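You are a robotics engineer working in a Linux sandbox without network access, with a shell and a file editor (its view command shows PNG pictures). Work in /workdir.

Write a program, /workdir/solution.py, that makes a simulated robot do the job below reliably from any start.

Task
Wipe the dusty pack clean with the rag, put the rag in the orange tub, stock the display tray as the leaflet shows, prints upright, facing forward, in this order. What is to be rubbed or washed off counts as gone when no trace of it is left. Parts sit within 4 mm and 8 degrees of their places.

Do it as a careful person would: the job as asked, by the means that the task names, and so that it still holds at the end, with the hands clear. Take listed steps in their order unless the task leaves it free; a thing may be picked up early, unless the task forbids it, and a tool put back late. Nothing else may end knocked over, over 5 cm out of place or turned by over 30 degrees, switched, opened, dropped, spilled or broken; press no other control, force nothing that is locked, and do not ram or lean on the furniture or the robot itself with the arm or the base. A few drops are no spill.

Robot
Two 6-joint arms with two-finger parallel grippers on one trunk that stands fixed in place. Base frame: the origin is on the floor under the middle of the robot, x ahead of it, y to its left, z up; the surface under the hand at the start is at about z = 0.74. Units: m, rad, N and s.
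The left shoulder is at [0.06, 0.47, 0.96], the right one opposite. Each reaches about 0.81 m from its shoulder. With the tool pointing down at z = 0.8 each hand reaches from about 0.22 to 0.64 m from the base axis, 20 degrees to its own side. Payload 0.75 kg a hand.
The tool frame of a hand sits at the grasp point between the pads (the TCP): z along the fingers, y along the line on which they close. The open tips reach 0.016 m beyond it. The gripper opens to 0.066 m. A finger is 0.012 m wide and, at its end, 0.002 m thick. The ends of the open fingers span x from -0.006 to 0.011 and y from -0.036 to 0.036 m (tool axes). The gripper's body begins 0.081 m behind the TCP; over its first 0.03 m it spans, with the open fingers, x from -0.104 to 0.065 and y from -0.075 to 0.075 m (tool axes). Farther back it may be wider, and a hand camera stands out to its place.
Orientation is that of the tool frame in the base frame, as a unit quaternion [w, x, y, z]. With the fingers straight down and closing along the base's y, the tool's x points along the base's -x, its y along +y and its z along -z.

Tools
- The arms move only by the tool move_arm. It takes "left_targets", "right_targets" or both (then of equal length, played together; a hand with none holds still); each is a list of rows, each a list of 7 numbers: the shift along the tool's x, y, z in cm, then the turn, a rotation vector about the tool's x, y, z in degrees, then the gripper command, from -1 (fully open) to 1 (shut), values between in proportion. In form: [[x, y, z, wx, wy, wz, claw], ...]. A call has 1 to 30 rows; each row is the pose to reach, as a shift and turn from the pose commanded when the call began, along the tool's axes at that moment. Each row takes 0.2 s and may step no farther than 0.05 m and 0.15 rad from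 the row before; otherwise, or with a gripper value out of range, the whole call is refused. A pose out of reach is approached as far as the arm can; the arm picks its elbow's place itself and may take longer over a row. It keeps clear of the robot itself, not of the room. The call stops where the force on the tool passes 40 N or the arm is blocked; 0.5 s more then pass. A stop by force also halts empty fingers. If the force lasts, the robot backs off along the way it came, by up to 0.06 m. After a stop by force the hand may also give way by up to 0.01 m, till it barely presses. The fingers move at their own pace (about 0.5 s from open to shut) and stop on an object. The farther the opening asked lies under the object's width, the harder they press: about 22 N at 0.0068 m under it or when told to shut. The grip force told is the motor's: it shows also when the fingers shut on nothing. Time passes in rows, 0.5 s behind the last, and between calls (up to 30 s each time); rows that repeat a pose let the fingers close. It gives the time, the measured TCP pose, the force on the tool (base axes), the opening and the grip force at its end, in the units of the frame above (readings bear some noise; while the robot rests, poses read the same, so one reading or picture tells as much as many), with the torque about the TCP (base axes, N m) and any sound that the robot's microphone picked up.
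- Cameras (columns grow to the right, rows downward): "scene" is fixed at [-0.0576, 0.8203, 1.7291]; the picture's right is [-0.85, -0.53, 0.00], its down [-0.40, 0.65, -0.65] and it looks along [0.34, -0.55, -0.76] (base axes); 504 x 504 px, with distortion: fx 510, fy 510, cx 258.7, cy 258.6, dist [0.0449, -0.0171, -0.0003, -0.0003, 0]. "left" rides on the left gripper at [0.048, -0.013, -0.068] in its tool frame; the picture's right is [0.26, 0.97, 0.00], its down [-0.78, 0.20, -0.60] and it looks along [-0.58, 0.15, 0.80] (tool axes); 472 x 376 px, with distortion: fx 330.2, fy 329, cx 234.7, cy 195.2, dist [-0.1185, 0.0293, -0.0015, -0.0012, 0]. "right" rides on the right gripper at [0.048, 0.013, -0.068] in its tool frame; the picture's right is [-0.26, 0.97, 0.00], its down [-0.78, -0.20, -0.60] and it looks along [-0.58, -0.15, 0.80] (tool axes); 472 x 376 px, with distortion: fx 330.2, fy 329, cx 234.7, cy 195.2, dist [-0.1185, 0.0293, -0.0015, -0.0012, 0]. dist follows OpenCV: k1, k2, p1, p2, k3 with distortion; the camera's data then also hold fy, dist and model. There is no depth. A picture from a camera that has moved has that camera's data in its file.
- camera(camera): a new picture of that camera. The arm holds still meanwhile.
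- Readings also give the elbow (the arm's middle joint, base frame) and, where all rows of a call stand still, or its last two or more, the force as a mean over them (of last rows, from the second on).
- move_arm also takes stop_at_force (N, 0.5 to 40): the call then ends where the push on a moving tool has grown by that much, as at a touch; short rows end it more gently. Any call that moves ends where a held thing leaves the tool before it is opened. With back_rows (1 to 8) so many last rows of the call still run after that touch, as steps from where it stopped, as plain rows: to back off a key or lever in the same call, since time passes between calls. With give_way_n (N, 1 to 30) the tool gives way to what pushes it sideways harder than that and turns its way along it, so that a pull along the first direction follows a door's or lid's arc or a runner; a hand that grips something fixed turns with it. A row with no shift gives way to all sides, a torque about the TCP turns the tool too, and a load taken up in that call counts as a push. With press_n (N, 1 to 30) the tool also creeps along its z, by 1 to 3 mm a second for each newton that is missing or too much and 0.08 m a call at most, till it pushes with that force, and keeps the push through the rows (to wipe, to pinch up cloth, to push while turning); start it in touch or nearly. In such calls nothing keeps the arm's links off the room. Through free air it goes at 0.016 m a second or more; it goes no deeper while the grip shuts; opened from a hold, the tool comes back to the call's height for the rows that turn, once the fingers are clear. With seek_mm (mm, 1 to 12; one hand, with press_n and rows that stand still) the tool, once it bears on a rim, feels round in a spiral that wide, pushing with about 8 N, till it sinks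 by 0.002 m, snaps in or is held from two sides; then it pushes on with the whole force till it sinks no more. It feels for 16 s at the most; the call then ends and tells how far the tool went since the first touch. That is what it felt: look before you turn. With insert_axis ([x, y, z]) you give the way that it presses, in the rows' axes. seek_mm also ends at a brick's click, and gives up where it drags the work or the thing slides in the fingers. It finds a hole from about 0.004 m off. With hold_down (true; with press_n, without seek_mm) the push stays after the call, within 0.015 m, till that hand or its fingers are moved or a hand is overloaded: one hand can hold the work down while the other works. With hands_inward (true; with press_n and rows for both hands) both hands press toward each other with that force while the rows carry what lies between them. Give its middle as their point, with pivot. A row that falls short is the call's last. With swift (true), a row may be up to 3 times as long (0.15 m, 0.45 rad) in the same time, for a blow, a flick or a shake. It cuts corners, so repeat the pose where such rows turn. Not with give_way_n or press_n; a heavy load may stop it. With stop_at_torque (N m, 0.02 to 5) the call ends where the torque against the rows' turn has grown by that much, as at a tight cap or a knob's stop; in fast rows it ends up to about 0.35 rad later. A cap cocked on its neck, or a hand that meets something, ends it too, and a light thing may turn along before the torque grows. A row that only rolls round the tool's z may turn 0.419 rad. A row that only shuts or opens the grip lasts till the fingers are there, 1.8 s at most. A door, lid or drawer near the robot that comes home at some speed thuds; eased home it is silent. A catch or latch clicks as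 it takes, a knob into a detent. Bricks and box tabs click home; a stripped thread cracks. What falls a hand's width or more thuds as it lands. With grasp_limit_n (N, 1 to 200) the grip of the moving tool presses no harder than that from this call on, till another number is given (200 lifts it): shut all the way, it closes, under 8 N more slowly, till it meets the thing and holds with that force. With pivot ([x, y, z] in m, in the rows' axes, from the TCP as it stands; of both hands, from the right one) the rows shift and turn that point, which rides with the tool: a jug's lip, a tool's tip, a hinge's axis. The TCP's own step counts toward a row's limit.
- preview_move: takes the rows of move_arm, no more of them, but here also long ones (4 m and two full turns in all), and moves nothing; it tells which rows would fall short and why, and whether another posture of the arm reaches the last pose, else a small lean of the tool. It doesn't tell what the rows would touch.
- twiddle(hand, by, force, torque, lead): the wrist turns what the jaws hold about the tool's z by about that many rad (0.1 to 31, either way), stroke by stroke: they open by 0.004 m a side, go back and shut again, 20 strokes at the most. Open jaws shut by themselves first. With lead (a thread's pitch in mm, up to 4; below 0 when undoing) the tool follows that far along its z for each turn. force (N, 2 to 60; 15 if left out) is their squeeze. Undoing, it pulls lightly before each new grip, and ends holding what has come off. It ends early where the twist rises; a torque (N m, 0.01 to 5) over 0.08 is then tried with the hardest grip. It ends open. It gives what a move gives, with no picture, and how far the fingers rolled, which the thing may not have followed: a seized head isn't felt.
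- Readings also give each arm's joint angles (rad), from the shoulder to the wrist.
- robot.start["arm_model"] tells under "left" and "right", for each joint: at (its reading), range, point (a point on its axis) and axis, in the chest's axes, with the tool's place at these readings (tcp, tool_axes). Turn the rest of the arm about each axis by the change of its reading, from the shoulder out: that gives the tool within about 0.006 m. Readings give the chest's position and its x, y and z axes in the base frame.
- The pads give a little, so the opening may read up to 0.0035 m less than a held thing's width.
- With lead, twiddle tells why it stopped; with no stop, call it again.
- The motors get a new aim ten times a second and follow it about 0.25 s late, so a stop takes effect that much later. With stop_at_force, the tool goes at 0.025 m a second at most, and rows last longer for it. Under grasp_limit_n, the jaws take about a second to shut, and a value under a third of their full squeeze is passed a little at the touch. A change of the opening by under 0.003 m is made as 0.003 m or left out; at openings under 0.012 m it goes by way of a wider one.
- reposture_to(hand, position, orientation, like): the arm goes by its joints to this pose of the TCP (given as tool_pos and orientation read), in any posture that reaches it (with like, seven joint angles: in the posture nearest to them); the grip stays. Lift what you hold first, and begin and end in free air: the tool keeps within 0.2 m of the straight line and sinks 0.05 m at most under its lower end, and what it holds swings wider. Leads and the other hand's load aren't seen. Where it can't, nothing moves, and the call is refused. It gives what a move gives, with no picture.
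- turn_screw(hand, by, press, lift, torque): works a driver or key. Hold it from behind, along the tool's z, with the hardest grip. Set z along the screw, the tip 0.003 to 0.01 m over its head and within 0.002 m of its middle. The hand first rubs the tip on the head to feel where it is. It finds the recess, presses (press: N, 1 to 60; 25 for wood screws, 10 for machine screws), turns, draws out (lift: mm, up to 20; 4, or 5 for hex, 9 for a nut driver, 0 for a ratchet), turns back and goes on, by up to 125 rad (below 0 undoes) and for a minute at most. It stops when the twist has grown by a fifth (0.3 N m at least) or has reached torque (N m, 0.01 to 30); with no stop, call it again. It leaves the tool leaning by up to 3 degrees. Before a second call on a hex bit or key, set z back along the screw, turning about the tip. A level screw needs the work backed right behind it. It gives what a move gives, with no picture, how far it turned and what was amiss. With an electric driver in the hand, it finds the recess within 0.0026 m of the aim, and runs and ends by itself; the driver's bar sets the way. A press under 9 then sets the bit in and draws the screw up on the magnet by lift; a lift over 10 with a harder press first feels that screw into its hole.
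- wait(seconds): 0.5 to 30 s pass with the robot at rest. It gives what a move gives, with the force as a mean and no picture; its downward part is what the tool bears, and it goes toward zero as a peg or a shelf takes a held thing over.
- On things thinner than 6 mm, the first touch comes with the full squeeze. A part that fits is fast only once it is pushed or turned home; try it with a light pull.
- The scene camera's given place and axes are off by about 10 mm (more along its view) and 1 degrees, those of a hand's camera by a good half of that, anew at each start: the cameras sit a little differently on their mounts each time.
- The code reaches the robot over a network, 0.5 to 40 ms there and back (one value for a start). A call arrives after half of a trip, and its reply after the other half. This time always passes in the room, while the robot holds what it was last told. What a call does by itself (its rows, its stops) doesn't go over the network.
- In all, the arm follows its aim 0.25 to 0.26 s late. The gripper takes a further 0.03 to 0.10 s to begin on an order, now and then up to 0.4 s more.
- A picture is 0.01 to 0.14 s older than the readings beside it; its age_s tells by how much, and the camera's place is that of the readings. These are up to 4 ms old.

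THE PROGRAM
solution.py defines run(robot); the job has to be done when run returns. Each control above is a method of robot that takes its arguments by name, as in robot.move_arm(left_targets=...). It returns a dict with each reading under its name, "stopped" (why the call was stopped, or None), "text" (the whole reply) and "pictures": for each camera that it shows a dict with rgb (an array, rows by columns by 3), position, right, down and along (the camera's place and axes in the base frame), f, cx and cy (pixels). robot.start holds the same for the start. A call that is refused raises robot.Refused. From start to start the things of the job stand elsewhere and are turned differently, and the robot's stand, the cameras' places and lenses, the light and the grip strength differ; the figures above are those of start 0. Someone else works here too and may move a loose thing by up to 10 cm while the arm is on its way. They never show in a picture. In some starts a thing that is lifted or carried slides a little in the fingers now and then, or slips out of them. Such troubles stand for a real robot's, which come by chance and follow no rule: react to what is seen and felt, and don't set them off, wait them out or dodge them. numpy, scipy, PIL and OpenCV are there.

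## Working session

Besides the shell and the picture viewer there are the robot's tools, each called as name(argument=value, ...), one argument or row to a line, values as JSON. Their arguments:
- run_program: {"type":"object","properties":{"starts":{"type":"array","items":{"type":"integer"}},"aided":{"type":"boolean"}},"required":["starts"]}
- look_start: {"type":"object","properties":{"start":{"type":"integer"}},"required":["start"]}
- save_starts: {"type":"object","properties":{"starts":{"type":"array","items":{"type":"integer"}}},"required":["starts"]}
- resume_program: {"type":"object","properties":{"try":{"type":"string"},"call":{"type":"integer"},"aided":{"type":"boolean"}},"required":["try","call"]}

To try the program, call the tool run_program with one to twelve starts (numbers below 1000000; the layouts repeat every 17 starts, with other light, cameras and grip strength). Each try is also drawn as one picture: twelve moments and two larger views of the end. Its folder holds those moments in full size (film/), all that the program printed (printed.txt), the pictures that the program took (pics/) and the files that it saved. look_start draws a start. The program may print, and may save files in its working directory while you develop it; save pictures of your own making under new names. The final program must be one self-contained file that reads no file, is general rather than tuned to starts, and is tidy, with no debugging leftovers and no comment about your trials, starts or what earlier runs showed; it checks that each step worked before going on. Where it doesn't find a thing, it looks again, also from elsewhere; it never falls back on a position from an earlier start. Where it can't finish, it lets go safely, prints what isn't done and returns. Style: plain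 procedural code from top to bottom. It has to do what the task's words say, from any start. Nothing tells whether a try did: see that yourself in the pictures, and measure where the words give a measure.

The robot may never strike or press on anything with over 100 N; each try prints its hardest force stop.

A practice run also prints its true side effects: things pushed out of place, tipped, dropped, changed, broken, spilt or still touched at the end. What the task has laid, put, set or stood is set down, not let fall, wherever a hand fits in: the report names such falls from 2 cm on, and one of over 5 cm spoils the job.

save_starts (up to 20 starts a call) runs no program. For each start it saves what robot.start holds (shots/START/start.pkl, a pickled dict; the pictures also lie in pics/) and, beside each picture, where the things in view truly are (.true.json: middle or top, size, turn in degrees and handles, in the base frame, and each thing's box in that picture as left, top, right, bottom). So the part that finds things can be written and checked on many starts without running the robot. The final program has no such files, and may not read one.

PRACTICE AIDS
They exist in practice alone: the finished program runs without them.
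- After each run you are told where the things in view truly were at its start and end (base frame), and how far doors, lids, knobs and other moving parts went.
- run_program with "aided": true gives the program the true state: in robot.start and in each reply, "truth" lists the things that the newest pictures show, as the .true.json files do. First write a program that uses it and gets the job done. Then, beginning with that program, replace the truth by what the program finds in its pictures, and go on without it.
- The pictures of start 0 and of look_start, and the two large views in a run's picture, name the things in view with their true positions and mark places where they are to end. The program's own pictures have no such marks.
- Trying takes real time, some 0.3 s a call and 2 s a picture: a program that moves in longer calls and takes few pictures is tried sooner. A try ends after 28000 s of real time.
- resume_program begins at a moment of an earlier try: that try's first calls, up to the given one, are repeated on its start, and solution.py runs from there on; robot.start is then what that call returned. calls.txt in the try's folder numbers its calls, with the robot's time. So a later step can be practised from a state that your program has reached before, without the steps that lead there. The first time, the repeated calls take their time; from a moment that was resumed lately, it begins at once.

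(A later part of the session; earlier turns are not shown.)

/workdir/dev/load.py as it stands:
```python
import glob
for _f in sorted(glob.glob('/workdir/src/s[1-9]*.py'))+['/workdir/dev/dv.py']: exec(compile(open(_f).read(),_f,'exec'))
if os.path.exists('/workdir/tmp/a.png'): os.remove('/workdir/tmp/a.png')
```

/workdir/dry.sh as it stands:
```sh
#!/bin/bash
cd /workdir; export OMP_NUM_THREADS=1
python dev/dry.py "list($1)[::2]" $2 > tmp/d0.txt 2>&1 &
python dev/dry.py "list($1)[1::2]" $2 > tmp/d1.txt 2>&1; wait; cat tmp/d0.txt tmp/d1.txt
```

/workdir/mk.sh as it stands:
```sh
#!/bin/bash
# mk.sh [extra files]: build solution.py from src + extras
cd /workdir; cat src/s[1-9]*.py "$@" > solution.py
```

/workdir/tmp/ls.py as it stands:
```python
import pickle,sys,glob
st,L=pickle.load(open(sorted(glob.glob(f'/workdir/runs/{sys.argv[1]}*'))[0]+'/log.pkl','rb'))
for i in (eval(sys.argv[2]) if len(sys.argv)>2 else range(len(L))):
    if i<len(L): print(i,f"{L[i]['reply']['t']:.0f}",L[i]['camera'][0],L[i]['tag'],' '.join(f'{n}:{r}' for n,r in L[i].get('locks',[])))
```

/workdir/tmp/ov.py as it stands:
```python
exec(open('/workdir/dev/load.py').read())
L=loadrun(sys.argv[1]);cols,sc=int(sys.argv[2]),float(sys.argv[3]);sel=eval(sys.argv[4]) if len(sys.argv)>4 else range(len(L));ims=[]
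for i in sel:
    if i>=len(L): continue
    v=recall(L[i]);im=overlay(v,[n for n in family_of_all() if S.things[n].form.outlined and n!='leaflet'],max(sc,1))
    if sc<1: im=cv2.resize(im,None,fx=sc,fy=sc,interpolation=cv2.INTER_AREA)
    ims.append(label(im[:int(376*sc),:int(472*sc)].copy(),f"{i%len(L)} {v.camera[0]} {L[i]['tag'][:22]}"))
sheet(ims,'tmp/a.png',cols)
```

```bash
cd /workdir && time ./dry.sh "range(17)" 2>&1 | cut -c1-220
```

```text
== 0 sim 908s cpu 31 worst [(-2, 'l', "close_on<pick_pack<[('pack 1', -2)]"), (0, 'l', 'pick_pack<stock_pack<[]'), (1, 'l', 'close_on<pick_pack')]
== 2 sim 894s cpu 32 worst [(-2, 'l', "close_on<pick_pack<[('pack 1', -2)]"), (-2, 'l', "close_on<pick_pack<[('pack 3', -2)]"), (0, 'l', 'pick_pack<stock_pack<[]')]
== 4 sim 964s cpu 34 worst [(-9, 'l', "slide<put_back<[('pack 0', -9)]"), (-5, 'l', "slide<bring_within_reach<[('pack 0', -5)]"), (-2, 'l', "close_on<pick_pack<[('pack 1', -2)]")]
   slide carton 0.009 [-66.3 -50.9  54.1  -1.6 144.9  -5.1] [-30.9   6.8   0.    0.    0.   21. ]
   slide carton 0.009 [-66.3 -50.9  54.1  -1.6 144.9  -5.1] [ 26.4 -17.4   0.    0.    0.  -21. ]
== 6 sim 898s cpu 31 worst [(-2, 'l', "close_on<pick_pack<[('pack 1', -2)]"), (0, 'l', 'pick_pack<stock_pack'), (1, 'l', 'close_on<pick_pack')]
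== 8 sim 926s cpu 33 worst [(-8, 'l', "slide<bring_within_reach<[('pack 0', -8)]"), (-2, 'l', "close_on<pick_pack<[('pack 1', -2)]"), (0, 'l', 'pick_pack<stock_pack')]
   slide carton 0.009 [-66.3 -50.9  54.1  -1.6 144.9  -5.1] [ -0.7 -10.    0.    0.    0.    9. ]
== 10 sim 888s cpu 30 worst [(-2, 'l', "close_on<pick_pack<[('pack 1', -2)]"), (0, 'l', 'pick_pack<stock_pack<[]'), (1, 'l', 'close_on<pick_pack')]
== 12 sim 904s cpu 31 worst [(-2, 'l', "close_on<pick_pack<[('pack 1', -2)]"), (0, 'l', 'pick_pack<stock_pack'), (1, 'l', 'close_on<pick_pack')]
== 14 sim 891s cpu 31 worst [(-2, 'l', "close_on<pick_pack<[('pack 1', -2)]"), (0, 'l', 'pick_pack<stock_pack'), (1, 'l', 'close_on<pick_pack')]
== 16 sim 1036s cpu 35 worst [(-8, 'l', "slide<bring_within_reach<[('pack 0', -8)]"), (-8, 'l', "slide<put_back<[('pack 0', -8)]"), (-8, 'r', "slide<put_back<[('pack 0', -8)]")]
   slide tray 0.009 [ 115.6    3.5   49.6  120.4 -120.4  -13.7] [ -0. -30.   0.   0.   0. -27.]
   slide carton 0.009 [-66.3 -50.9  54.1  -1.6 144.9  -5.1] [-0.  0.  0.  0.  0. 24.]
   slide carton 0.009 [-66.3 -50.9  54.1  -1.6 144.9  -5.1] [ -0.   0.   0.   0.   0. -24.]
   slide tray 0.009 [   0.8 -101.7   49.9 -165.7   -2.5   21.8] [-13.6  26.7   0.    0.    0.   27. ]
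== 1 sim 919s cpu 31 worst [(-2, 'l', "close_on<pick_pack<[('pack 1', -2)]"), (-2, 'l', "close_on<pick_pack<[('pack 3', -2)]"), (0, 'l', 'pick_pack<stock_pack')]
== 3 sim 915s cpu 32 worst [(-2, 'l', "close_on<pick_pack<[('pack 1', -2)]"), (0, 'l', 'pick_pack<stock_pack'), (5, 'l', 'close_on<pick_pack')]
== 5 sim 1045s cpu 38 worst [(-9, 'l', "slide<bring_within_reach<[('pack 0', -9)]"), (-9, 'l', "slide<put_back<[('pack 0', -9)]"), (-9, 'r', "slide<put_back<[('pack 0', -9)]")]
   slide tray 0.009 [ 115.6  -66.5   49.6  120.4 -120.4  -13.7] [ -4.2 -29.7   0.    0.    0.  -36. ]
   slide carton 0.009 [-66.3 -50.9  54.1  -1.6 144.9  -5.1] [ 0. 10.  0.  0.  0. 27.]
   slide carton 0.009 [-66.3 -50.9  54.1  -1.6 144.9  -5.1] [ -4.5  -8.9   0.    0.    0.  -27. ]
   slide tray 0.009 [   0.8 -101.7   49.9 -165.7   -2.5   21.8] [-14.1  26.5   0.    0.    0.   36. ]
== 7 sim 999s cpu 36 worst [(-9, 'l', "slide<bring_within_reach<[('pack 0', -9)]"), (-9, 'l', "slide<put_back<[('pack 0', -9)]"), (-2, 'l', "close_on<pick_pack<[('pack 3', -2)]")]
   slide carton 0.009 [-66.3 -50.9  54.1  -1.6 144.9  -5.1] [-2.1 19.9  0.   0.   0.  42. ]
   slide carton 0.009 [-66.3 -50.9  54.1  -1.6 144.9  -5.1] [-11.8 -16.2   0.    0.    0.  -42. ]
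== 9 sim 1005s cpu 33 worst [(-2, 'l', "close_on<pick_pack<[('pack 1', -2)]"), (0, 'l', 'pick_pack<stock_pack<[]'), (5, 'l', 'close_on<pick_pack')]
== 11 sim 1077s cpu 36 worst [(-9, 'l', "slide<bring_within_reach<[('pack 0', -9)]"), (-9, 'r', "slide<put_back<[('pack 0', -9), ('pack 3', -9)]"), (-8, 'l', "slide<put_back<[('pack 0', -8)]")]
   slide tray 0.009 [ 115.6  -66.5   49.6  120.4 -120.4  -13.7] [-20. -50.   0.   0.   0. -33.]
   rack turned [-74.5 -23.4   0.    0.    0.    0. ]
   slide carton 0.009 [-66.3 -50.9  54.1  -1.6 144.9  -5.1] [20.8  8.2  0.   0.   0.  24. ]
   slide carton 0.009 [-66.3 -50.9  54.1  -1.6 144.9  -5.1] [-22.3   0.9   0.    0.    0.  -24. ]
   slide tray 0.009 [   5.  -101.5   49.2 -161.7   -4.9   43.3] [-10.5  52.8   0.    0.    0.   33. ]
== 13 sim 945s cpu 34 worst [(-7, 'l', "slide<bring_within_reach<[('pack 0', -7)]"), (-2, 'l', "close_on<pick_pack<[('pack 1', -2)]"), (0, 'l', 'pick_pack<stock_pack')]
   slide carton 0.009 [-66.3 -50.9  54.1  -1.6 144.9  -5.1] [ -9.5 -10.5   0.    0.    0.   12. ]
== 15 sim 1033s cpu 35 worst [(-9, 'l', "slide<put_back<[('pack 0', -9)]"), (-5, 'l', "slide<bring_within_reach<[('pack 0', -5)]"), (-2, 'l', "close_on<pick_pack<[('pack 3', -2)]")]
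   slide tray 0.009 [  -3.5 -101.6   49.6 -167.    -0.    -0. ] [-19.6 -20.3   0.    0.    0.  -18. ]
   slide carton 0.009 [-66.3 -50.9  54.1  -1.6 144.9  -5.1] [-30.5  29.5   0.    0.    0.   39. ]
   slide carton 0.009 [-66.3 -50.9  54.1  -1.6 144.9  -5.1] [  5.2 -42.1   0.    0.    0.  -39. ]
real	4m47.289s
user	9m16.457s
sys	0m0.570s
```

```bash
cd /workdir && ./mk.sh dev/dv.py dev/hook.py dev/full.py && python -m py_compile solution.py
```

```text
(no output)
```

run_program(
  starts=[2006,2008,2009,2010,2011,2013,2014,2015,2017,2019,2021,2022],
  aided=true,
)

```text
start 2006: the program ran to its end; ended at 1106 s after 561 calls; force stops 0; side effects: none; picture: runs/026_start2006/film.png
truly, at the start (base frame, m): rag middle [0.282, 0.112, 0.752], its own corners [[0.368, 0.166, 0.747], [0.309, 0.109, 0.743], [0.225, 0.022, 0.743], [0.238, 0.169, 0.743]], 50% lying open; dusty pack middle [0.465, 0.126, 0.804], turned -88.0 degrees; tub top [0.311, 0.27, 0.744], turned -92.0 degrees; display tray middle [0.436, -0.083, 0.767], turned -83.0 degrees; purple rack middle [0.475, -0.573, 0.767], turned -155.0 degrees; new sweet cracker pack middle [0.497, 0.227, 0.804], turned -88.0 degrees; new sweet cracker pack middle [0.533, 0.228, 0.804], turned -88.0 degrees; new sweet cracker pack middle [0.573, 0.13, 0.804], turned -88.0 degrees; purple price ticket middle [0.318, -0.274, 0.785], turned -104.0 degrees; blue rack middle [0.49, -0.313, 0.767], turned -105.0 degrees; new salted cracker pack middle [0.461, 0.226, 0.804], turned -88.0 degrees; new salted cracker pack middle [0.501, 0.127, 0.804], turned -88.0 degrees; new salted cracker pack middle [0.537, 0.128, 0.804], turned -88.0 degrees; new salted cracker pack middle [0.569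, 0.23, 0.804], turned -88.0 degrees; blue price ticket middle [0.299, -0.351, 0.785], turned -104.0 degrees; red sign middle [0.274, -0.459, 0.83], turned -104.0 degrees
truly, at the end (base frame, m): rag middle [0.325, 0.28, 0.76], its own corners [[0.349, 0.216, 0.747], [0.333, 0.263, 0.752], [0.236, 0.26, 0.747], [0.328, 0.344, 0.746]], 43% lying open; dusty pack middle [0.494, -0.025, 0.807], turned -83.0 degrees; tub top [0.311, 0.27, 0.744], turned -92.0 degrees; display tray middle [0.436, -0.083, 0.767], turned -83.0 degrees; purple rack middle [0.431, -0.032, 0.77], turned -83.0 degrees; new sweet cracker pack middle [0.458, -0.028, 0.807], turned -83.0 degrees; new sweet cracker pack middle [0.422, -0.031, 0.807], turned -83.0 degrees; new sweet cracker pack middle [0.386, -0.036, 0.807], turned -83.0 degrees; purple price ticket middle [0.318, -0.046, 0.805], turned -83.0 degrees; blue rack middle [0.445, -0.134, 0.77], turned -82.0 degrees; new salted cracker pack middle [0.4, -0.14, 0.807], turned -82.0 degrees; new salted cracker pack middle [0.507, -0.125, 0.807], turned -82.0 degrees; new salted cracker pack middle [0.471, -0.13, 0.807], turned -82.0 degrees; new salted cracker pack middle [0.435, -0.135, 0.807], turned -82.0 degrees; blue price ticket middle [0.332, -0.149, 0.805], turned -83.0 degrees; red sign middle [0.547, -0.069, 0.85], turned -83.0 degrees
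n148 The job is done.
pa2.7(+2+1+2/0/73) ra1.5 pa2.2 pa2.5(-1+1+2/0/73) pa2.2 ti1.2 ra2.7(-0+3+0/1/0) pa2.6(+0+2+2/1/73) pa3.1(-2+2+2/1/73) pa2.7(-1+1+2/1/73) pa2.3 ti1.5 si0.9

start 2008: the program ran to its end; ended at 474 s after 171 calls; force stops 0; side effects: ct rag is still touched; picture: runs/026_start2008/film.png
truly, at the start (base frame, m): rag middle [0.282, 0.162, 0.752], its own corners [[0.368, 0.216, 0.747], [0.309, 0.159, 0.743], [0.225, 0.072, 0.743], [0.238, 0.219, 0.743]], 50% lying open; dusty pack middle [0.456, 0.17, 0.804], turned -91.0 degrees; tub top [0.306, 0.318, 0.744], turned -86.0 degrees; display tray middle [0.444, -0.036, 0.767], turned -98.0 degrees; purple rack middle [0.551, -0.495, 0.767], turned -155.0 degrees; new sweet cracker pack middle [0.494, 0.27, 0.804], turned -91.0 degrees; new sweet cracker pack middle [0.53, 0.27, 0.804], turned -91.0 degrees; new sweet cracker pack middle [0.564, 0.169, 0.804], turned -91.0 degrees; purple price ticket middle [0.259, -0.274, 0.785], turned -86.0 degrees; blue rack middle [0.485, -0.248, 0.767], turned -87.0 degrees; new salted cracker pack middle [0.458, 0.27, 0.804], turned -91.0 degrees; new salted cracker pack middle [0.492, 0.17, 0.804], turned -91.0 degrees; new salted cracker pack middle [0.528, 0.17, 0.804], turned -91.0 degrees; new salted cracker pack middle [0.566, 0.269, 0.804], turned -91.0 degrees; blue price ticket middle [0.265, -0.353, 0.785], turned -86.0 degrees; red sign middle [0.275, -0.463, 0.83], turned -86.0 degrees
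truly, at the end (base frame, m): rag middle [0.412, 0.193, 0.851], its own corners [[0.467, 0.146, 0.855], [0.414, 0.174, 0.853], [0.405, 0.192, 0.778], [0.425, 0.245, 0.839]], 22% lying open; dusty pack middle [0.471, 0.163, 0.804], turned -88.0 degrees; tub top [0.306, 0.318, 0.744], turned -86.0 degrees; display tray middle [0.444, -0.036, 0.767], turned -98.0 degrees; purple rack middle [0.551, -0.495, 0.767], turned -155.0 degrees; new sweet cracker pack middle [0.503, 0.265, 0.804], turned -88.0 degrees; new sweet cracker pack middle [0.539, 0.266, 0.804], turned -88.0 degrees; new sweet cracker pack middle [0.579, 0.168, 0.804], turned -88.0 degrees; purple price ticket middle [0.259, -0.274, 0.785], turned -86.0 degrees; blue rack middle [0.485, -0.248, 0.767], turned -87.0 degrees; new salted cracker pack middle [0.467, 0.264, 0.804], turned -88.0 degrees; new salted cracker pack middle [0.507, 0.165, 0.804], turned -88.0 degrees; new salted cracker pack middle [0.543, 0.167, 0.804], turned -88.0 degrees; new salted cracker pack middle [0.575, 0.268, 0.804], turned -88.0 degrees; blue price ticket middle [0.265, -0.353, 0.785], turned -86.0 degrees; red sign middle [0.275, -0.463, 0.83], turned -86.0 degrees
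n36 wipe: Moved: carton
n46 wipe: Trouble: the carton is nowhere to be seen
n56 wipe: Trouble: the carton is nowhere to be seen
n66 wipe: Trouble: the carton is nowhere to be seen
n76 wipe: Trouble: the carton is nowhere to be seen
n76 The left hand is not clear: there is no free spot for the rag
n76 Not done: wipe the dusty pack, put the rag in the tub, draw the tray near, set the purple rack, set the blue rack, stock purple pack 1, stock purple pack 2, stock purple pack 3, stock purple pack 4, stock blue pack 1, stock blue pack 2, stock blue pack 3, put the carton back, stock blue pack 4, plug in the sign, put the tray back, plug in the purple ticket, plug in the blue ticket
pa? ra? pa? pa? pa? ti? ra? pa? pa? pa? pa? ti? si?

start 2009: the program ran to its end; ended at 1129 s after 572 calls; force stops 0; side effects: none; picture: runs/026_start2009/film.png
truly, at the start (base frame, m): rag middle [0.282, 0.062, 0.752], its own corners [[0.368, 0.116, 0.747], [0.309, 0.059, 0.743], [0.225, -0.028, 0.743], [0.238, 0.119, 0.743]], 50% lying open; dusty pack middle [0.474, 0.066, 0.804], turned -89.0 degrees; tub top [0.321, 0.222, 0.744], turned -91.0 degrees; display tray middle [0.428, -0.122, 0.767], turned -90.0 degrees; purple rack middle [0.589, -0.563, 0.767], turned 102.0 degrees; new sweet cracker pack middle [0.508, 0.167, 0.804], turned -89.0 degrees; new sweet cracker pack middle [0.544, 0.168, 0.804], turned -89.0 degrees; new sweet cracker pack middle [0.582, 0.068, 0.804], turned -89.0 degrees; purple price ticket middle [0.247, -0.337, 0.785], turned -80.0 degrees; blue rack middle [0.463, -0.368, 0.767], turned 134.0 degrees; new salted cracker pack middle [0.472, 0.166, 0.804], turned -89.0 degrees; new salted cracker pack middle [0.51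, 0.067, 0.804], turned -89.0 degrees; new salted cracker pack middle [0.546, 0.068, 0.804], turned -89.0 degrees; new salted cracker pack middle [0.58, 0.168, 0.804], turned -89.0 degrees; blue price ticket middle [0.26, -0.416, 0.785], turned -80.0 degrees; red sign middle [0.281, -0.524, 0.83], turned -80.0 degrees
truly, at the end (base frame, m): rag middle [0.341, 0.239, 0.76], its own corners [[0.383, 0.181, 0.747], [0.333, 0.222, 0.746], [0.247, 0.229, 0.747], [0.343, 0.296, 0.746]], 41% lying open; dusty pack middle [0.492, -0.067, 0.807], turned -90.0 degrees; tub top [0.321, 0.222, 0.744], turned -91.0 degrees; display tray middle [0.428, -0.121, 0.767], turned -90.0 degrees; purple rack middle [0.429, -0.067, 0.77], turned -90.0 degrees; new sweet cracker pack middle [0.456, -0.067, 0.807], turned -90.0 degrees; new sweet cracker pack middle [0.42, -0.067, 0.807], turned -90.0 degrees; new sweet cracker pack middle [0.384, -0.067, 0.807], turned -90.0 degrees; purple price ticket middle [0.316, -0.068, 0.805], turned -90.0 degrees; blue rack middle [0.429, -0.172, 0.77], turned -91.0 degrees; new salted cracker pack middle [0.384, -0.171, 0.807], turned -91.0 degrees; new salted cracker pack middle [0.492, -0.172, 0.807], turned -91.0 degrees; new salted cracker pack middle [0.456, -0.172, 0.807], turned -91.0 degrees; new salted cracker pack middle [0.42, -0.173, 0.807], turned -91.0 degrees; blue price ticket middle [0.316, -0.172, 0.805], turned -91.0 degrees; red sign middle [0.54, -0.121, 0.85], turned -90.0 degrees
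n148 The job is done.
pa2.9(-2+0+2/0/73) ra2.2 pa2.9(-2+0+2/0/73) pa2.9(-2+0+2/0/73) pa2.9(-2+0+2/0/73) ti1.3 ra1.4 pa2.9(-2+0+2/-1/73) pa2.3 pa2.3 pa2.0 ti1.3 si0.8

start 2010: the program ran to its end; ended at 1162 s after 590 calls; force stops 0; side effects: none; picture: runs/026_start2010/film.png
truly, at the start (base frame, m): rag middle [0.332, 0.112, 0.752], its own corners [[0.418, 0.166, 0.747], [0.359, 0.109, 0.743], [0.275, 0.022, 0.743], [0.288, 0.169, 0.743]], 50% lying open; dusty pack middle [0.505, 0.11, 0.804], turned -96.0 degrees; tub top [0.359, 0.285, 0.744], turned -87.0 degrees; display tray middle [0.467, -0.101, 0.767], turned -90.0 degrees; purple rack middle [0.534, -0.556, 0.767], turned -108.0 degrees; new sweet cracker pack middle [0.551, 0.206, 0.804], turned -96.0 degrees; new sweet cracker pack middle [0.587, 0.202, 0.804], turned -96.0 degrees; new sweet cracker pack middle [0.613, 0.099, 0.804], turned -96.0 degrees; purple price ticket middle [0.349, -0.274, 0.785], turned -106.0 degrees; blue rack middle [0.566, -0.33, 0.767], turned -178.0 degrees; new salted cracker pack middle [0.515, 0.21, 0.804], turned -96.0 degrees; new salted cracker pack middle [0.541, 0.106, 0.804], turned -96.0 degrees; new salted cracker pack middle [0.577, 0.103, 0.804], turned -96.0 degrees; new salted cracker pack middle [0.623, 0.199, 0.804], turned -96.0 degrees; blue price ticket middle [0.327, -0.351, 0.785], turned -106.0 degrees; red sign middle [0.3, -0.457, 0.83], turned -106.0 degrees
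truly, at the end (base frame, m): rag middle [0.372, 0.295, 0.759], its own corners [[0.403, 0.236, 0.747], [0.373, 0.279, 0.747], [0.285, 0.273, 0.747], [0.374, 0.361, 0.746]], 44% lying open; dusty pack middle [0.533, -0.05, 0.807], turned -91.0 degrees; tub top [0.359, 0.285, 0.744], turned -87.0 degrees; display tray middle [0.467, -0.101, 0.767], turned -91.0 degrees; purple rack middle [0.47, -0.049, 0.77], turned -91.0 degrees; new sweet cracker pack middle [0.497, -0.049, 0.807], turned -91.0 degrees; new sweet cracker pack middle [0.461, -0.048, 0.807], turned -91.0 degrees; new sweet cracker pack middle [0.425, -0.048, 0.807], turned -91.0 degrees; purple price ticket middle [0.356, -0.046, 0.805], turned -91.0 degrees; blue rack middle [0.468, -0.153, 0.77], turned -91.0 degrees; new salted cracker pack middle [0.423, -0.151, 0.807], turned -91.0 degrees; new salted cracker pack middle [0.531, -0.154, 0.807], turned -91.0 degrees; new salted cracker pack middle [0.495, -0.153, 0.807], turned -91.0 degrees; new salted cracker pack middle [0.459, -0.153, 0.807], turned -91.0 degrees; blue price ticket middle [0.354, -0.151, 0.805], turned -91.0 degrees; red sign middle [0.579, -0.102, 0.85], turned -90.0 degrees
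n154 The job is done.
pa2.5(-0+1+2/0/73) ra2.1 pa2.5(-1+1+2/0/73) pa2.6(-1+1+2/0/73) pa2.5(-0+1+2/0/73) ti1.3 ra1.9 pa2.7(-1+1+2/0/73) pa2.4 pa2.4 pa2.4 ti0.7 si1.2

start 2011: the program ran to its end; ended at 1313 s after 691 calls; force stops 0; side effects: none; picture: runs/026_start2011/film.png
truly, at the start (base frame, m): rag middle [0.382, 0.212, 0.752], its own corners [[0.468, 0.266, 0.747], [0.409, 0.209, 0.743], [0.325, 0.122, 0.743], [0.338, 0.269, 0.743]], 50% lying open; dusty pack middle [0.551, 0.223, 0.804], turned -90.0 degrees; tub top [0.402, 0.399, 0.744], turned -99.0 degrees; display tray middle [0.517, 0.011, 0.767], turned -83.0 degrees; purple rack middle [0.593, -0.416, 0.767], turned 168.0 degrees; new sweet cracker pack middle [0.588, 0.322, 0.804], turned -90.0 degrees; new sweet cracker pack middle [0.624, 0.322, 0.804], turned -90.0 degrees; new sweet cracker pack middle [0.659, 0.222, 0.804], turned -90.0 degrees; purple price ticket middle [0.354, -0.227, 0.785], turned -78.0 degrees; blue rack middle [0.604, -0.222, 0.767], turned -98.0 degrees; new salted cracker pack middle [0.552, 0.323, 0.804], turned -90.0 degrees; new salted cracker pack middle [0.587, 0.222, 0.804], turned -90.0 degrees; new salted cracker pack middle [0.623, 0.222, 0.804], turned -90.0 degrees; new salted cracker pack middle [0.66, 0.322, 0.804], turned -90.0 degrees; blue price ticket middle [0.371, -0.306, 0.785], turned -78.0 degrees; red sign middle [0.396, -0.413, 0.83], turned -78.0 degrees
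truly, at the end (base frame, m): rag middle [0.395, 0.412, 0.76], its own corners [[0.439, 0.352, 0.747], [0.384, 0.394, 0.747], [0.325, 0.386, 0.747], [0.394, 0.461, 0.747]], 44% lying open; dusty pack middle [0.58, 0.066, 0.807], turned -85.0 degrees; tub top [0.402, 0.399, 0.744], turned -99.0 degrees; display tray middle [0.52, 0.008, 0.767], turned -85.0 degrees; purple rack middle [0.518, 0.061, 0.77], turned -85.0 degrees; new sweet cracker pack middle [0.544, 0.064, 0.807], turned -85.0 degrees; new sweet cracker pack middle [0.509, 0.06, 0.807], turned -85.0 degrees; new sweet cracker pack middle [0.473, 0.058, 0.807], turned -85.0 degrees; purple price ticket middle [0.404, 0.05, 0.805], turned -85.0 degrees; blue rack middle [0.526, -0.044, 0.77], turned -84.0 degrees; new salted cracker pack middle [0.481, -0.047, 0.807], turned -84.0 degrees; new salted cracker pack middle [0.588, -0.038, 0.807], turned -84.0 degrees; new salted cracker pack middle [0.553, -0.041, 0.807], turned -84.0 degrees; new salted cracker pack middle [0.517, -0.044, 0.807], turned -84.0 degrees; blue price ticket middle [0.413, -0.053, 0.805], turned -85.0 degrees; red sign middle [0.635, 0.018, 0.85], turned -85.0 degrees
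n166 The job is done.
pa2.4 ra2.8(-1+3+0/-0/0) pa2.9(-2+1+2/-0/73) pa2.9(-1+2+2/-0/73) pa3.4(-2+2+2/-0/73) ti0.8 ra1.5 pa2.2 pa2.0 pa2.3 pa2.2 ti1.0 si3.2(+0+3+1/-0/3)

start 2013: the program ran to its end; ended at 1276 s after 615 calls; force stops 0; side effects: none; picture: runs/026_start2013/film.png
truly, at the start (base frame, m): rag middle [0.382, 0.112, 0.752], its own corners [[0.468, 0.166, 0.747], [0.409, 0.109, 0.743], [0.325, 0.022, 0.743], [0.338, 0.169, 0.743]], 50% lying open; dusty pack middle [0.562, 0.153, 0.804], turned -96.0 degrees; display tray middle [0.47, -0.111, 0.767], turned -90.0 degrees; purple rack middle [0.628, -0.508, 0.767], turned -103.0 degrees; new sweet cracker pack middle [0.608, 0.249, 0.804], turned -96.0 degrees; new sweet cracker pack middle [0.644, 0.245, 0.804], turned -96.0 degrees; new sweet cracker pack middle [0.669, 0.142, 0.804], turned -96.0 degrees; purple price ticket middle [0.397, -0.286, 0.785], turned -90.0 degrees; blue rack middle [0.553, -0.356, 0.767], turned -100.0 degrees; new salted cracker pack middle [0.572, 0.253, 0.804], turned -96.0 degrees; new salted cracker pack middle [0.598, 0.149, 0.804], turned -96.0 degrees; new salted cracker pack middle [0.634, 0.146, 0.804], turned -96.0 degrees; new salted cracker pack middle [0.68, 0.242, 0.804], turned -96.0 degrees; blue price ticket middle [0.397, -0.366, 0.785], turned -90.0 degrees; red sign middle [0.399, -0.476, 0.83], turned -90.0 degrees; teal tray middle [0.502, 0.78, 0.757], turned -90.0 degrees
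truly, at the end (base frame, m): rag middle [0.426, 0.282, 0.762], its own corners [[0.483, 0.216, 0.756], [0.44, 0.261, 0.749], [0.335, 0.271, 0.747], [0.434, 0.348, 0.746]], 43% lying open; dusty pack middle [0.534, -0.057, 0.807], turned -89.0 degrees; tub top [0.409, 0.274, 0.744], turned -90.0 degrees; display tray middle [0.47, -0.11, 0.767], turned -90.0 degrees; purple rack middle [0.471, -0.058, 0.77], turned -89.0 degrees; new sweet cracker pack middle [0.498, -0.058, 0.807], turned -89.0 degrees; new sweet cracker pack middle [0.462, -0.059, 0.807], turned -89.0 degrees; new sweet cracker pack middle [0.426, -0.057, 0.807], turned -89.0 degrees; purple price ticket middle [0.358, -0.059, 0.805], turned -90.0 degrees; blue rack middle [0.472, -0.162, 0.77], turned -89.0 degrees; new salted cracker pack middle [0.427, -0.161, 0.807], turned -89.0 degrees; new salted cracker pack middle [0.535, -0.161, 0.807], turned -89.0 degrees; new salted cracker pack middle [0.499, -0.161, 0.807], turned -89.0 degrees; new salted cracker pack middle [0.463, -0.161, 0.807], turned -89.0 degrees; blue price ticket middle [0.359, -0.163, 0.805], turned -90.0 degrees; red sign middle [0.582, -0.109, 0.85], turned -89.0 degrees
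n42 The wiping shows no clear end in the pictures.
n157 The job is done.
pa2.3 ra1.0 pa2.0 pa2.3 pa2.3 ti1.3 ra2.0 pa2.6(-1+1+2/1/73) pa2.6(-1+1+2/1/73) pa2.6(-1+1+2/1/73) pa2.6(-1+1+2/1/73) ti1.8 si1.3

start 2014: the program ran to its end; ended at 1246 s after 661 calls; force stops 0; side effects: none; picture: runs/026_start2014/film.png
truly, at the start (base frame, m): rag middle [0.332, 0.112, 0.752], its own corners [[0.418, 0.166, 0.747], [0.359, 0.109, 0.743], [0.275, 0.022, 0.743], [0.288, 0.169, 0.743]], 50% lying open; dusty pack middle [0.52, 0.105, 0.804], turned -86.0 degrees; tub top [0.354, 0.311, 0.744], turned -100.0 degrees; display tray middle [0.503, -0.098, 0.767], turned -98.0 degrees; purple rack middle [0.566, -0.537, 0.767], turned -49.0 degrees; new sweet cracker pack middle [0.549, 0.208, 0.804], turned -86.0 degrees; new sweet cracker pack middle [0.585, 0.21, 0.804], turned -86.0 degrees; new sweet cracker pack middle [0.628, 0.113, 0.804], turned -86.0 degrees; purple price ticket middle [0.347, -0.325, 0.785], turned -103.0 degrees; blue rack middle [0.555, -0.351, 0.767], turned -87.0 degrees; new salted cracker pack middle [0.513, 0.205, 0.804], turned -86.0 degrees; new salted cracker pack middle [0.556, 0.108, 0.804], turned -86.0 degrees; new salted cracker pack middle [0.592, 0.11, 0.804], turned -86.0 degrees; new salted cracker pack middle [0.621, 0.213, 0.804], turned -86.0 degrees; blue price ticket middle [0.329, -0.403, 0.785], turned -103.0 degrees; red sign middle [0.306, -0.511, 0.83], turned -103.0 degrees
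truly, at the end (base frame, m): rag middle [0.349, 0.322, 0.761], its own corners [[0.402, 0.263, 0.747], [0.352, 0.3, 0.749], [0.284, 0.292, 0.747], [0.352, 0.369, 0.747]], 43% lying open; dusty pack middle [0.574, -0.055, 0.807], turned -97.0 degrees; display tray middle [0.504, -0.1, 0.767], turned -97.0 degrees; purple rack middle [0.512, -0.047, 0.77], turned -97.0 degrees; new sweet cracker pack middle [0.538, -0.051, 0.807], turned -97.0 degrees; new sweet cracker pack middle [0.503, -0.047, 0.807], turned -97.0 degrees; new sweet cracker pack middle [0.467, -0.04, 0.807], turned -97.0 degrees; purple price ticket middle [0.399, -0.035, 0.805], turned -97.0 degrees; blue rack middle [0.5, -0.152, 0.77], turned -97.0 degrees; new salted cracker pack middle [0.455, -0.146, 0.807], turned -97.0 degrees; new salted cracker pack middle [0.562, -0.159, 0.807], turned -97.0 degrees; new salted cracker pack middle [0.526, -0.155, 0.807], turned -97.0 degrees; new salted cracker pack middle [0.491, -0.15, 0.807], turned -97.0 degrees; blue price ticket middle [0.387, -0.138, 0.805], turned -97.0 degrees; red sign middle [0.615, -0.113, 0.85], turned -98.0 degrees; ticket block middle [0.326, -0.424, 0.757], turned -102.0 degrees
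n56 set_rack: Dropped: right
n61 set_rack: Dropped: right
n165 The job is done.
pa2.4 ra2.2 pa2.2 pa2.3 pa3.7(-3+0+2/-0/73) ti0.8 ra2.4 pa2.5 pa2.4 pa2.2 pa2.7(-1+2+2/-0/73) ti1.1 si1.1

start 2015: the program ran to its end; ended at 1361 s after 698 calls; force stops 1, the hardest at 51 N; side effects: none; picture: runs/026_start2015/film.png
truly, at the start (base frame, m): rag middle [0.282, 0.062, 0.752], its own corners [[0.368, 0.116, 0.747], [0.309, 0.059, 0.743], [0.225, -0.028, 0.743], [0.238, 0.119, 0.743]], 50% lying open; dusty pack middle [0.469, 0.073, 0.804], turned -90.0 degrees; tub top [0.295, 0.272, 0.744], turned -95.0 degrees; display tray middle [0.359, -0.154, 0.767], turned -179.0 degrees; purple rack middle [0.476, -0.597, 0.767], turned 52.0 degrees; new sweet cracker pack middle [0.505, 0.173, 0.804], turned -90.0 degrees; new sweet cracker pack middle [0.541, 0.173, 0.804], turned -90.0 degrees; new sweet cracker pack middle [0.577, 0.072, 0.804], turned -90.0 degrees; purple price ticket middle [0.25, -0.342, 0.785], turned -84.0 degrees; blue rack middle [0.467, -0.422, 0.767], turned 84.0 degrees; new salted cracker pack middle [0.469, 0.173, 0.804], turned -90.0 degrees; new salted cracker pack middle [0.505, 0.073, 0.804], turned -90.0 degrees; new salted cracker pack middle [0.541, 0.073, 0.804], turned -90.0 degrees; new salted cracker pack middle [0.577, 0.172, 0.804], turned -90.0 degrees; blue price ticket middle [0.259, -0.421, 0.785], turned -84.0 degrees; red sign middle [0.272, -0.531, 0.83], turned -84.0 degrees
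truly, at the end (base frame, m): rag middle [0.284, 0.286, 0.759], its own corners [[0.369, 0.261, 0.749], [0.297, 0.276, 0.747], [0.229, 0.27, 0.747], [0.282, 0.348, 0.746]], 41% lying open; dusty pack middle [0.414, -0.221, 0.807], turned -168.0 degrees; tub top [0.295, 0.272, 0.744], turned -95.0 degrees; display tray middle [0.35, -0.168, 0.767], turned -168.0 degrees; purple rack middle [0.402, -0.159, 0.77], turned -168.0 degrees; new sweet cracker pack middle [0.407, -0.186, 0.807], turned -168.0 degrees; new sweet cracker pack middle [0.399, -0.151, 0.807], turned -168.0 degrees; new sweet cracker pack middle [0.393, -0.115, 0.807], turned -168.0 degrees; purple price ticket middle [0.378, -0.047, 0.805], turned -169.0 degrees; blue rack middle [0.299, -0.18, 0.77], turned -168.0 degrees; new salted cracker pack middle [0.29, -0.136, 0.807], turned -168.0 degrees; new salted cracker pack middle [0.312, -0.242, 0.807], turned -168.0 degrees; new salted cracker pack middle [0.305, -0.206, 0.807], turned -168.0 degrees; new salted cracker pack middle [0.297, -0.171, 0.807], turned -168.0 degrees; blue price ticket middle [0.276, -0.069, 0.805], turned -168.0 degrees; red sign middle [0.372, -0.278, 0.85], turned -169.0 degrees
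n49 set_rack: Dropped: right
n71 set_rack: Trouble: the blue rack does not go down
n77 set_rack: Trouble: the blue rack does not go down
n81 set_rack: Trouble: the right arm stopped: stopped in row 2 (right hand): the force on the tool passed its limit at 51 N (the readings are from after the stop); the commanded pose is now the measured one
n86 set_rack: Trouble: the right arm stopped: out of reach
n180 The job is done.
pa2.6(+0+2+2/-0/73) ra2.1 pa2.7(-0+2+2/-0/73) pa2.9(+1+2+2/-0/73) pa2.7(-1+1+2/-0/73) ti0.9 ra1.2 pa2.1 pa2.3 pa2.0 pa2.1 ti0.7 si1.5

start 2017: the program ran to its end; ended at 1360 s after 688 calls; force stops 0; side effects: none; picture: runs/026_start2017/film.png
truly, at the start (base frame, m): rag middle [0.382, 0.212, 0.752], its own corners [[0.468, 0.266, 0.747], [0.409, 0.209, 0.743], [0.325, 0.122, 0.743], [0.338, 0.269, 0.743]], 50% lying open; dusty pack middle [0.565, 0.222, 0.804], turned -85.0 degrees; tub top [0.414, 0.431, 0.744], turned -93.0 degrees; display tray middle [0.56, -0.012, 0.767], turned -90.0 degrees; purple rack middle [0.637, -0.413, 0.767], turned -27.0 degrees; new sweet cracker pack middle [0.593, 0.324, 0.804], turned -85.0 degrees; new sweet cracker pack middle [0.629, 0.327, 0.804], turned -85.0 degrees; new sweet cracker pack middle [0.673, 0.231, 0.804], turned -85.0 degrees; purple price ticket middle [0.38, -0.226, 0.785], turned -80.0 degrees; blue rack middle [0.659, -0.233, 0.767], turned -102.0 degrees; new salted cracker pack middle [0.557, 0.321, 0.804], turned -85.0 degrees; new salted cracker pack middle [0.601, 0.225, 0.804], turned -85.0 degrees; new salted cracker pack middle [0.637, 0.228, 0.804], turned -85.0 degrees; new salted cracker pack middle [0.665, 0.33, 0.804], turned -85.0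 degrees; blue price ticket middle [0.394, -0.304, 0.785], turned -80.0 degrees; red sign middle [0.415, -0.412, 0.83], turned -80.0 degrees
truly, at the end (base frame, m): rag middle [0.427, 0.439, 0.76], its own corners [[0.455, 0.376, 0.747], [0.44, 0.422, 0.752], [0.339, 0.418, 0.747], [0.424, 0.492, 0.747]], 43% lying open; dusty pack middle [0.622, 0.037, 0.807], turned -91.0 degrees; tub top [0.414, 0.431, 0.744], turned -93.0 degrees; display tray middle [0.558, -0.014, 0.767], turned -91.0 degrees; purple rack middle [0.559, 0.039, 0.77], turned -91.0 degrees; new sweet cracker pack middle [0.586, 0.038, 0.807], turned -91.0 degrees; new sweet cracker pack middle [0.55, 0.039, 0.807], turned -91.0 degrees; new sweet cracker pack middle [0.514, 0.041, 0.807], turned -91.0 degrees; purple price ticket middle [0.447, 0.041, 0.805], turned -92.0 degrees; blue rack middle [0.557, -0.065, 0.77], turned -91.0 degrees; new salted cracker pack middle [0.512, -0.065, 0.807], turned -91.0 degrees; new salted cracker pack middle [0.62, -0.067, 0.807], turned -91.0 degrees; new salted cracker pack middle [0.584, -0.066, 0.807], turned -91.0 degrees; new salted cracker pack middle [0.548, -0.064, 0.807], turned -91.0 degrees; blue price ticket middle [0.446, -0.063, 0.805], turned -92.0 degrees; red sign middle [0.67, -0.016, 0.85], turned -92.0 degrees
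n169 The job is done.
pa2.1 ra1.0 pa2.1 pa2.2 pa3.0(-2-1+2/0/73) ti1.3 ra1.0 pa2.1 pa2.1 pa2.2 pa2.8(-2-1+2/0/73) ti1.7 si0.8

start 2019: the program ran to its end; ended at 424 s after 153 calls; force stops 0; side effects: ct rag is still touched; picture: runs/026_start2019/film.png
truly, at the start (base frame, m): rag middle [0.332, 0.112, 0.752], its own corners [[0.418, 0.166, 0.747], [0.359, 0.109, 0.743], [0.275, 0.022, 0.743], [0.288, 0.169, 0.743]], 50% lying open; dusty pack middle [0.513, 0.148, 0.804], turned -93.0 degrees; tub top [0.35, 0.269, 0.744], turned -89.0 degrees; display tray middle [0.439, -0.092, 0.767], turned -90.0 degrees; purple rack middle [0.606, -0.473, 0.767], turned 118.0 degrees; new sweet cracker pack middle [0.555, 0.246, 0.804], turned -93.0 degrees; new sweet cracker pack middle [0.591, 0.244, 0.804], turned -93.0 degrees; new sweet cracker pack middle [0.621, 0.142, 0.804], turned -93.0 degrees; purple price ticket middle [0.337, -0.298, 0.785], turned -76.0 degrees; blue rack middle [0.55, -0.295, 0.767], turned -95.0 degrees; new salted cracker pack middle [0.519, 0.248, 0.804], turned -93.0 degrees; new salted cracker pack middle [0.549, 0.146, 0.804], turned -93.0 degrees; new salted cracker pack middle [0.585, 0.144, 0.804], turned -93.0 degrees; new salted cracker pack middle [0.627, 0.242, 0.804], turned -93.0 degrees; blue price ticket middle [0.357, -0.376, 0.785], turned -76.0 degrees; red sign middle [0.387, -0.482, 0.83], turned -76.0 degrees
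truly, at the end (base frame, m): rag middle [0.468, 0.174, 0.852], its own corners [[0.506, 0.113, 0.858], [0.471, 0.155, 0.851], [0.461, 0.17, 0.778], [0.483, 0.222, 0.831]], 22% lying open; dusty pack middle [0.527, 0.141, 0.804], turned -91.0 degrees; tub top [0.35, 0.269, 0.744], turned -89.0 degrees; display tray middle [0.439, -0.092, 0.767], turned -90.0 degrees; purple rack middle [0.606, -0.473, 0.767], turned 118.0 degrees; new sweet cracker pack middle [0.564, 0.241, 0.804], turned -91.0 degrees; new sweet cracker pack middle [0.6, 0.24, 0.804], turned -91.0 degrees; purple price ticket middle [0.337, -0.298, 0.785], turned -76.0 degrees; blue rack middle [0.55, -0.295, 0.767], turned -95.0 degrees; new salted cracker pack middle [0.528, 0.241, 0.804], turned -91.0 degrees; blue price ticket middle [0.357, -0.376, 0.785], turned -76.0 degrees; red sign middle [0.387, -0.482, 0.83], turned -76.0 degrees; delivery insert middle [0.573, 0.19, 0.767], turned -91.0 degrees; orange tub middle [0.35, 0.269, 0.76], turned -89.0 degrees; ticket block middle [0.362, -0.395, 0.757], turned -76.0 degrees
n35 wipe: Moved: carton
n44 wipe: Trouble: the carton is nowhere to be seen
n53 wipe: Trouble: the carton is nowhere to be seen
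n60 wipe: Trouble: the carton is nowhere to be seen
n70 wipe: Trouble: the carton is nowhere to be seen
n70 The left hand is not clear: there is no free spot for the rag
n70 Not done: wipe the dusty pack, put the rag in the tub, draw the tray near, set the purple rack, set the blue rack, stock purple pack 1, stock purple pack 2, stock purple pack 3, stock purple pack 4, stock blue pack 1, stock blue pack 2, stock blue pack 3, put the carton back, stock blue pack 4, plug in the sign, put the tray back, plug in the purple ticket, plug in the blue ticket
pa? ra? pa? pa? ti? ra? pa? ti? si?

start 2021: the program ran to its end; ended at 1365 s after 678 calls; force stops 0; side effects: none; picture: runs/026_start2021/film.png
truly, at the start (base frame, m): rag middle [0.382, 0.062, 0.752], its own corners [[0.468, 0.116, 0.747], [0.409, 0.059, 0.743], [0.325, -0.028, 0.743], [0.338, 0.119, 0.743]], 50% lying open; dusty pack middle [0.559, 0.105, 0.804], turned -91.0 degrees; tub top [0.407, 0.267, 0.744], turned -86.0 degrees; display tray middle [0.56, -0.18, 0.767], turned -91.0 degrees; purple rack middle [0.68, -0.495, 0.767], turned 95.0 degrees; new sweet cracker pack middle [0.596, 0.204, 0.804], turned -91.0 degrees; new sweet cracker pack middle [0.632, 0.204, 0.804], turned -91.0 degrees; new sweet cracker pack middle [0.667, 0.104, 0.804], turned -91.0 degrees; purple price ticket middle [0.357, -0.372, 0.785], turned -70.0 degrees; blue rack middle [0.572, -0.37, 0.767], turned -90.0 degrees; new salted cracker pack middle [0.56, 0.205, 0.804], turned -91.0 degrees; new salted cracker pack middle [0.595, 0.104, 0.804], turned -91.0 degrees; new salted cracker pack middle [0.631, 0.104, 0.804], turned -91.0 degrees; new salted cracker pack middle [0.668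, 0.204, 0.804], turned -91.0 degrees; blue price ticket middle [0.384, -0.447, 0.785], turned -70.0 degrees; red sign middle [0.423, -0.55, 0.83], turned -70.0 degrees
truly, at the end (base frame, m): rag middle [0.422, 0.276, 0.76], its own corners [[0.457, 0.213, 0.747], [0.425, 0.259, 0.753], [0.334, 0.25, 0.747], [0.425, 0.342, 0.746]], 45% lying open; dusty pack middle [0.624, -0.131, 0.807], turned -91.0 degrees; tub top [0.407, 0.267, 0.744], turned -86.0 degrees; display tray middle [0.558, -0.181, 0.767], turned -92.0 degrees; purple rack middle [0.561, -0.128, 0.77], turned -91.0 degrees; new sweet cracker pack middle [0.588, -0.13, 0.807], turned -91.0 degrees; new sweet cracker pack middle [0.552, -0.128, 0.807], turned -91.0 degrees; new sweet cracker pack middle [0.516, -0.126, 0.807], turned -91.0 degrees; purple price ticket middle [0.447, -0.125, 0.805], turned -92.0 degrees; blue rack middle [0.555, -0.232, 0.77], turned -92.0 degrees; new salted cracker pack middle [0.51, -0.23, 0.807], turned -92.0 degrees; new salted cracker pack middle [0.618, -0.234, 0.807], turned -92.0 degrees; new salted cracker pack middle [0.582, -0.233, 0.807], turned -92.0 degrees; new salted cracker pack middle [0.546, -0.23, 0.806], turned -92.0 degrees; blue price ticket middle [0.445, -0.23, 0.805], turned -92.0 degrees; red sign middle [0.669, -0.184, 0.85], turned -92.0 degrees
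n169 The job is done.
pa2.1 ra1.6 pa2.1 pa2.2 pa2.6(-2+1+2/1/73) ti0.9 ra1.5 pa3.0(-1-2+2/-0/73) pa2.9(-1-2+2/-0/73) pa2.8(-1-2+2/-0/73) pa3.4(-3-2+1/-0/74) ti1.6 si1.7

start 2022: the program ran to its end; ended at 1311 s after 679 calls; force stops 0; side effects: none; picture: runs/026_start2022/film.png
truly, at the start (base frame, m): rag middle [0.382, 0.212, 0.752], its own corners [[0.468, 0.266, 0.747], [0.409, 0.209, 0.743], [0.325, 0.122, 0.743], [0.338, 0.269, 0.743]], 50% lying open; dusty pack middle [0.571, 0.188, 0.804], turned -86.0 degrees; display tray middle [0.522, 0.0, 0.767], turned -90.0 degrees; purple rack middle [0.698, -0.391, 0.767], turned 166.0 degrees; new sweet cracker pack middle [0.6, 0.29, 0.804], turned -86.0 degrees; new sweet cracker pack middle [0.636, 0.292, 0.804], turned -86.0 degrees; new sweet cracker pack middle [0.679, 0.195, 0.804], turned -86.0 degrees; purple price ticket middle [0.394, -0.197, 0.785], turned -100.0 degrees; blue rack middle [0.597, -0.204, 0.767], turned -76.0 degrees; new salted cracker pack middle [0.564, 0.287, 0.804], turned -86.0 degrees; new salted cracker pack middle [0.607, 0.19, 0.804], turned -86.0 degrees; new salted cracker pack middle [0.643, 0.193, 0.804], turned -86.0 degrees; new salted cracker pack middle [0.672, 0.295, 0.804], turned -86.0 degrees; blue price ticket middle [0.38, -0.276, 0.785], turned -100.0 degrees; red sign middle [0.362, -0.384, 0.83], turned -100.0 degrees; orange tub middle [0.398, 0.392, 0.76], turned -86.0 degrees
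truly, at the end (base frame, m): rag middle [0.412, 0.408, 0.76], its own corners [[0.459, 0.351, 0.747], [0.401, 0.392, 0.747], [0.324, 0.384, 0.747], [0.409, 0.467, 0.746]], 42% lying open; dusty pack middle [0.588, 0.046, 0.807], turned -93.0 degrees; tub top [0.398, 0.392, 0.744], turned -86.0 degrees; display tray middle [0.521, -0.003, 0.767], turned -92.0 degrees; purple rack middle [0.525, 0.049, 0.77], turned -93.0 degrees; new sweet cracker pack middle [0.552, 0.048, 0.807], turned -93.0 degrees; new sweet cracker pack middle [0.516, 0.05, 0.807], turned -93.0 degrees; new sweet cracker pack middle [0.48, 0.053, 0.807], turned -93.0 degrees; purple price ticket middle [0.411, 0.053, 0.805], turned -92.0 degrees; blue rack middle [0.52, -0.055, 0.77], turned -92.0 degrees; new salted cracker pack middle [0.475, -0.052, 0.807], turned -92.0 degrees; new salted cracker pack middle [0.583, -0.057, 0.807], turned -92.0 degrees; new salted cracker pack middle [0.547, -0.055, 0.807], turned -92.0 degrees; new salted cracker pack middle [0.511, -0.054, 0.807], turned -92.0 degrees; blue price ticket middle [0.408, -0.05, 0.805], turned -93.0 degrees; red sign middle [0.636, -0.007, 0.85], turned -92.0 degrees
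n167 The job is done.
pa2.7(+1+2+2/-1/73) ra2.2 pa2.6(-0+2+2/-1/73) pa2.7(-1+2+2/-1/73) pa3.5(-3+1+2/-1/73) ti0.8 ra0.8 pa2.5 pa2.0 pa2.2 pa2.1 ti1.6 si2.9(-0+3+1/-0/3)
```

```bash
cd /workdir; grep -h "wiped\|rag\|!!" runs/026_start2008/notes.txt | cut -c1-130 | head -14; python tmp/ls.py 026_start2008 "range(28,42)"; python tmp/ov.py 026_start2008 4 0.8 "[31,33,34,35,36,37,38,39]"
```

```text
[117s r180 n34 c72] rag lifted | op 11.6 65.9
[140s r374 n36 c81] !! wipe: Moved: carton | op 10.8 65.9
[222s r990 n46 c103] !! wipe: Trouble: the carton is nowhere to be seen | op 10.8 65.9
[301s r1564 n56 c125] !! wipe: Trouble: the carton is nowhere to be seen | op 10.8 65.9
[384s r2116 n66 c147] !! wipe: Trouble: the carton is nowhere to be seen | op 10.8 65.9
[464s r2624 n76 c169] !! wipe: Trouble: the carton is nowhere to be seen | op 10.8 65.9
[473s r2679 n76 c170] !! The left hand is not clear: there is no free spot for the rag | op 10.8 65.9
[473s r2679 n76 c170] !! Not done: wipe the dusty pack, put the rag in the tub, draw the tray near, set the purple rack, set the b
28 98 s find_rag<take_rag 
29 103 l look<find_rag 
30 104 l look<find_rag 
31 105 l look<find_rag 
32 108 l take_rag<wipe 
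33 109 l take_rag<wipe 
34 125 r see_dust<wipe carton:349
35 140 r see_dust<wipe carton:0 carton:0 carton:0
36 147 r look<find carton:0
37 157 r look<find 
38 162 r look<find 
39 168 r look<find 
40 174 r look<find carton:0
41 184 r look<find carton:0
```

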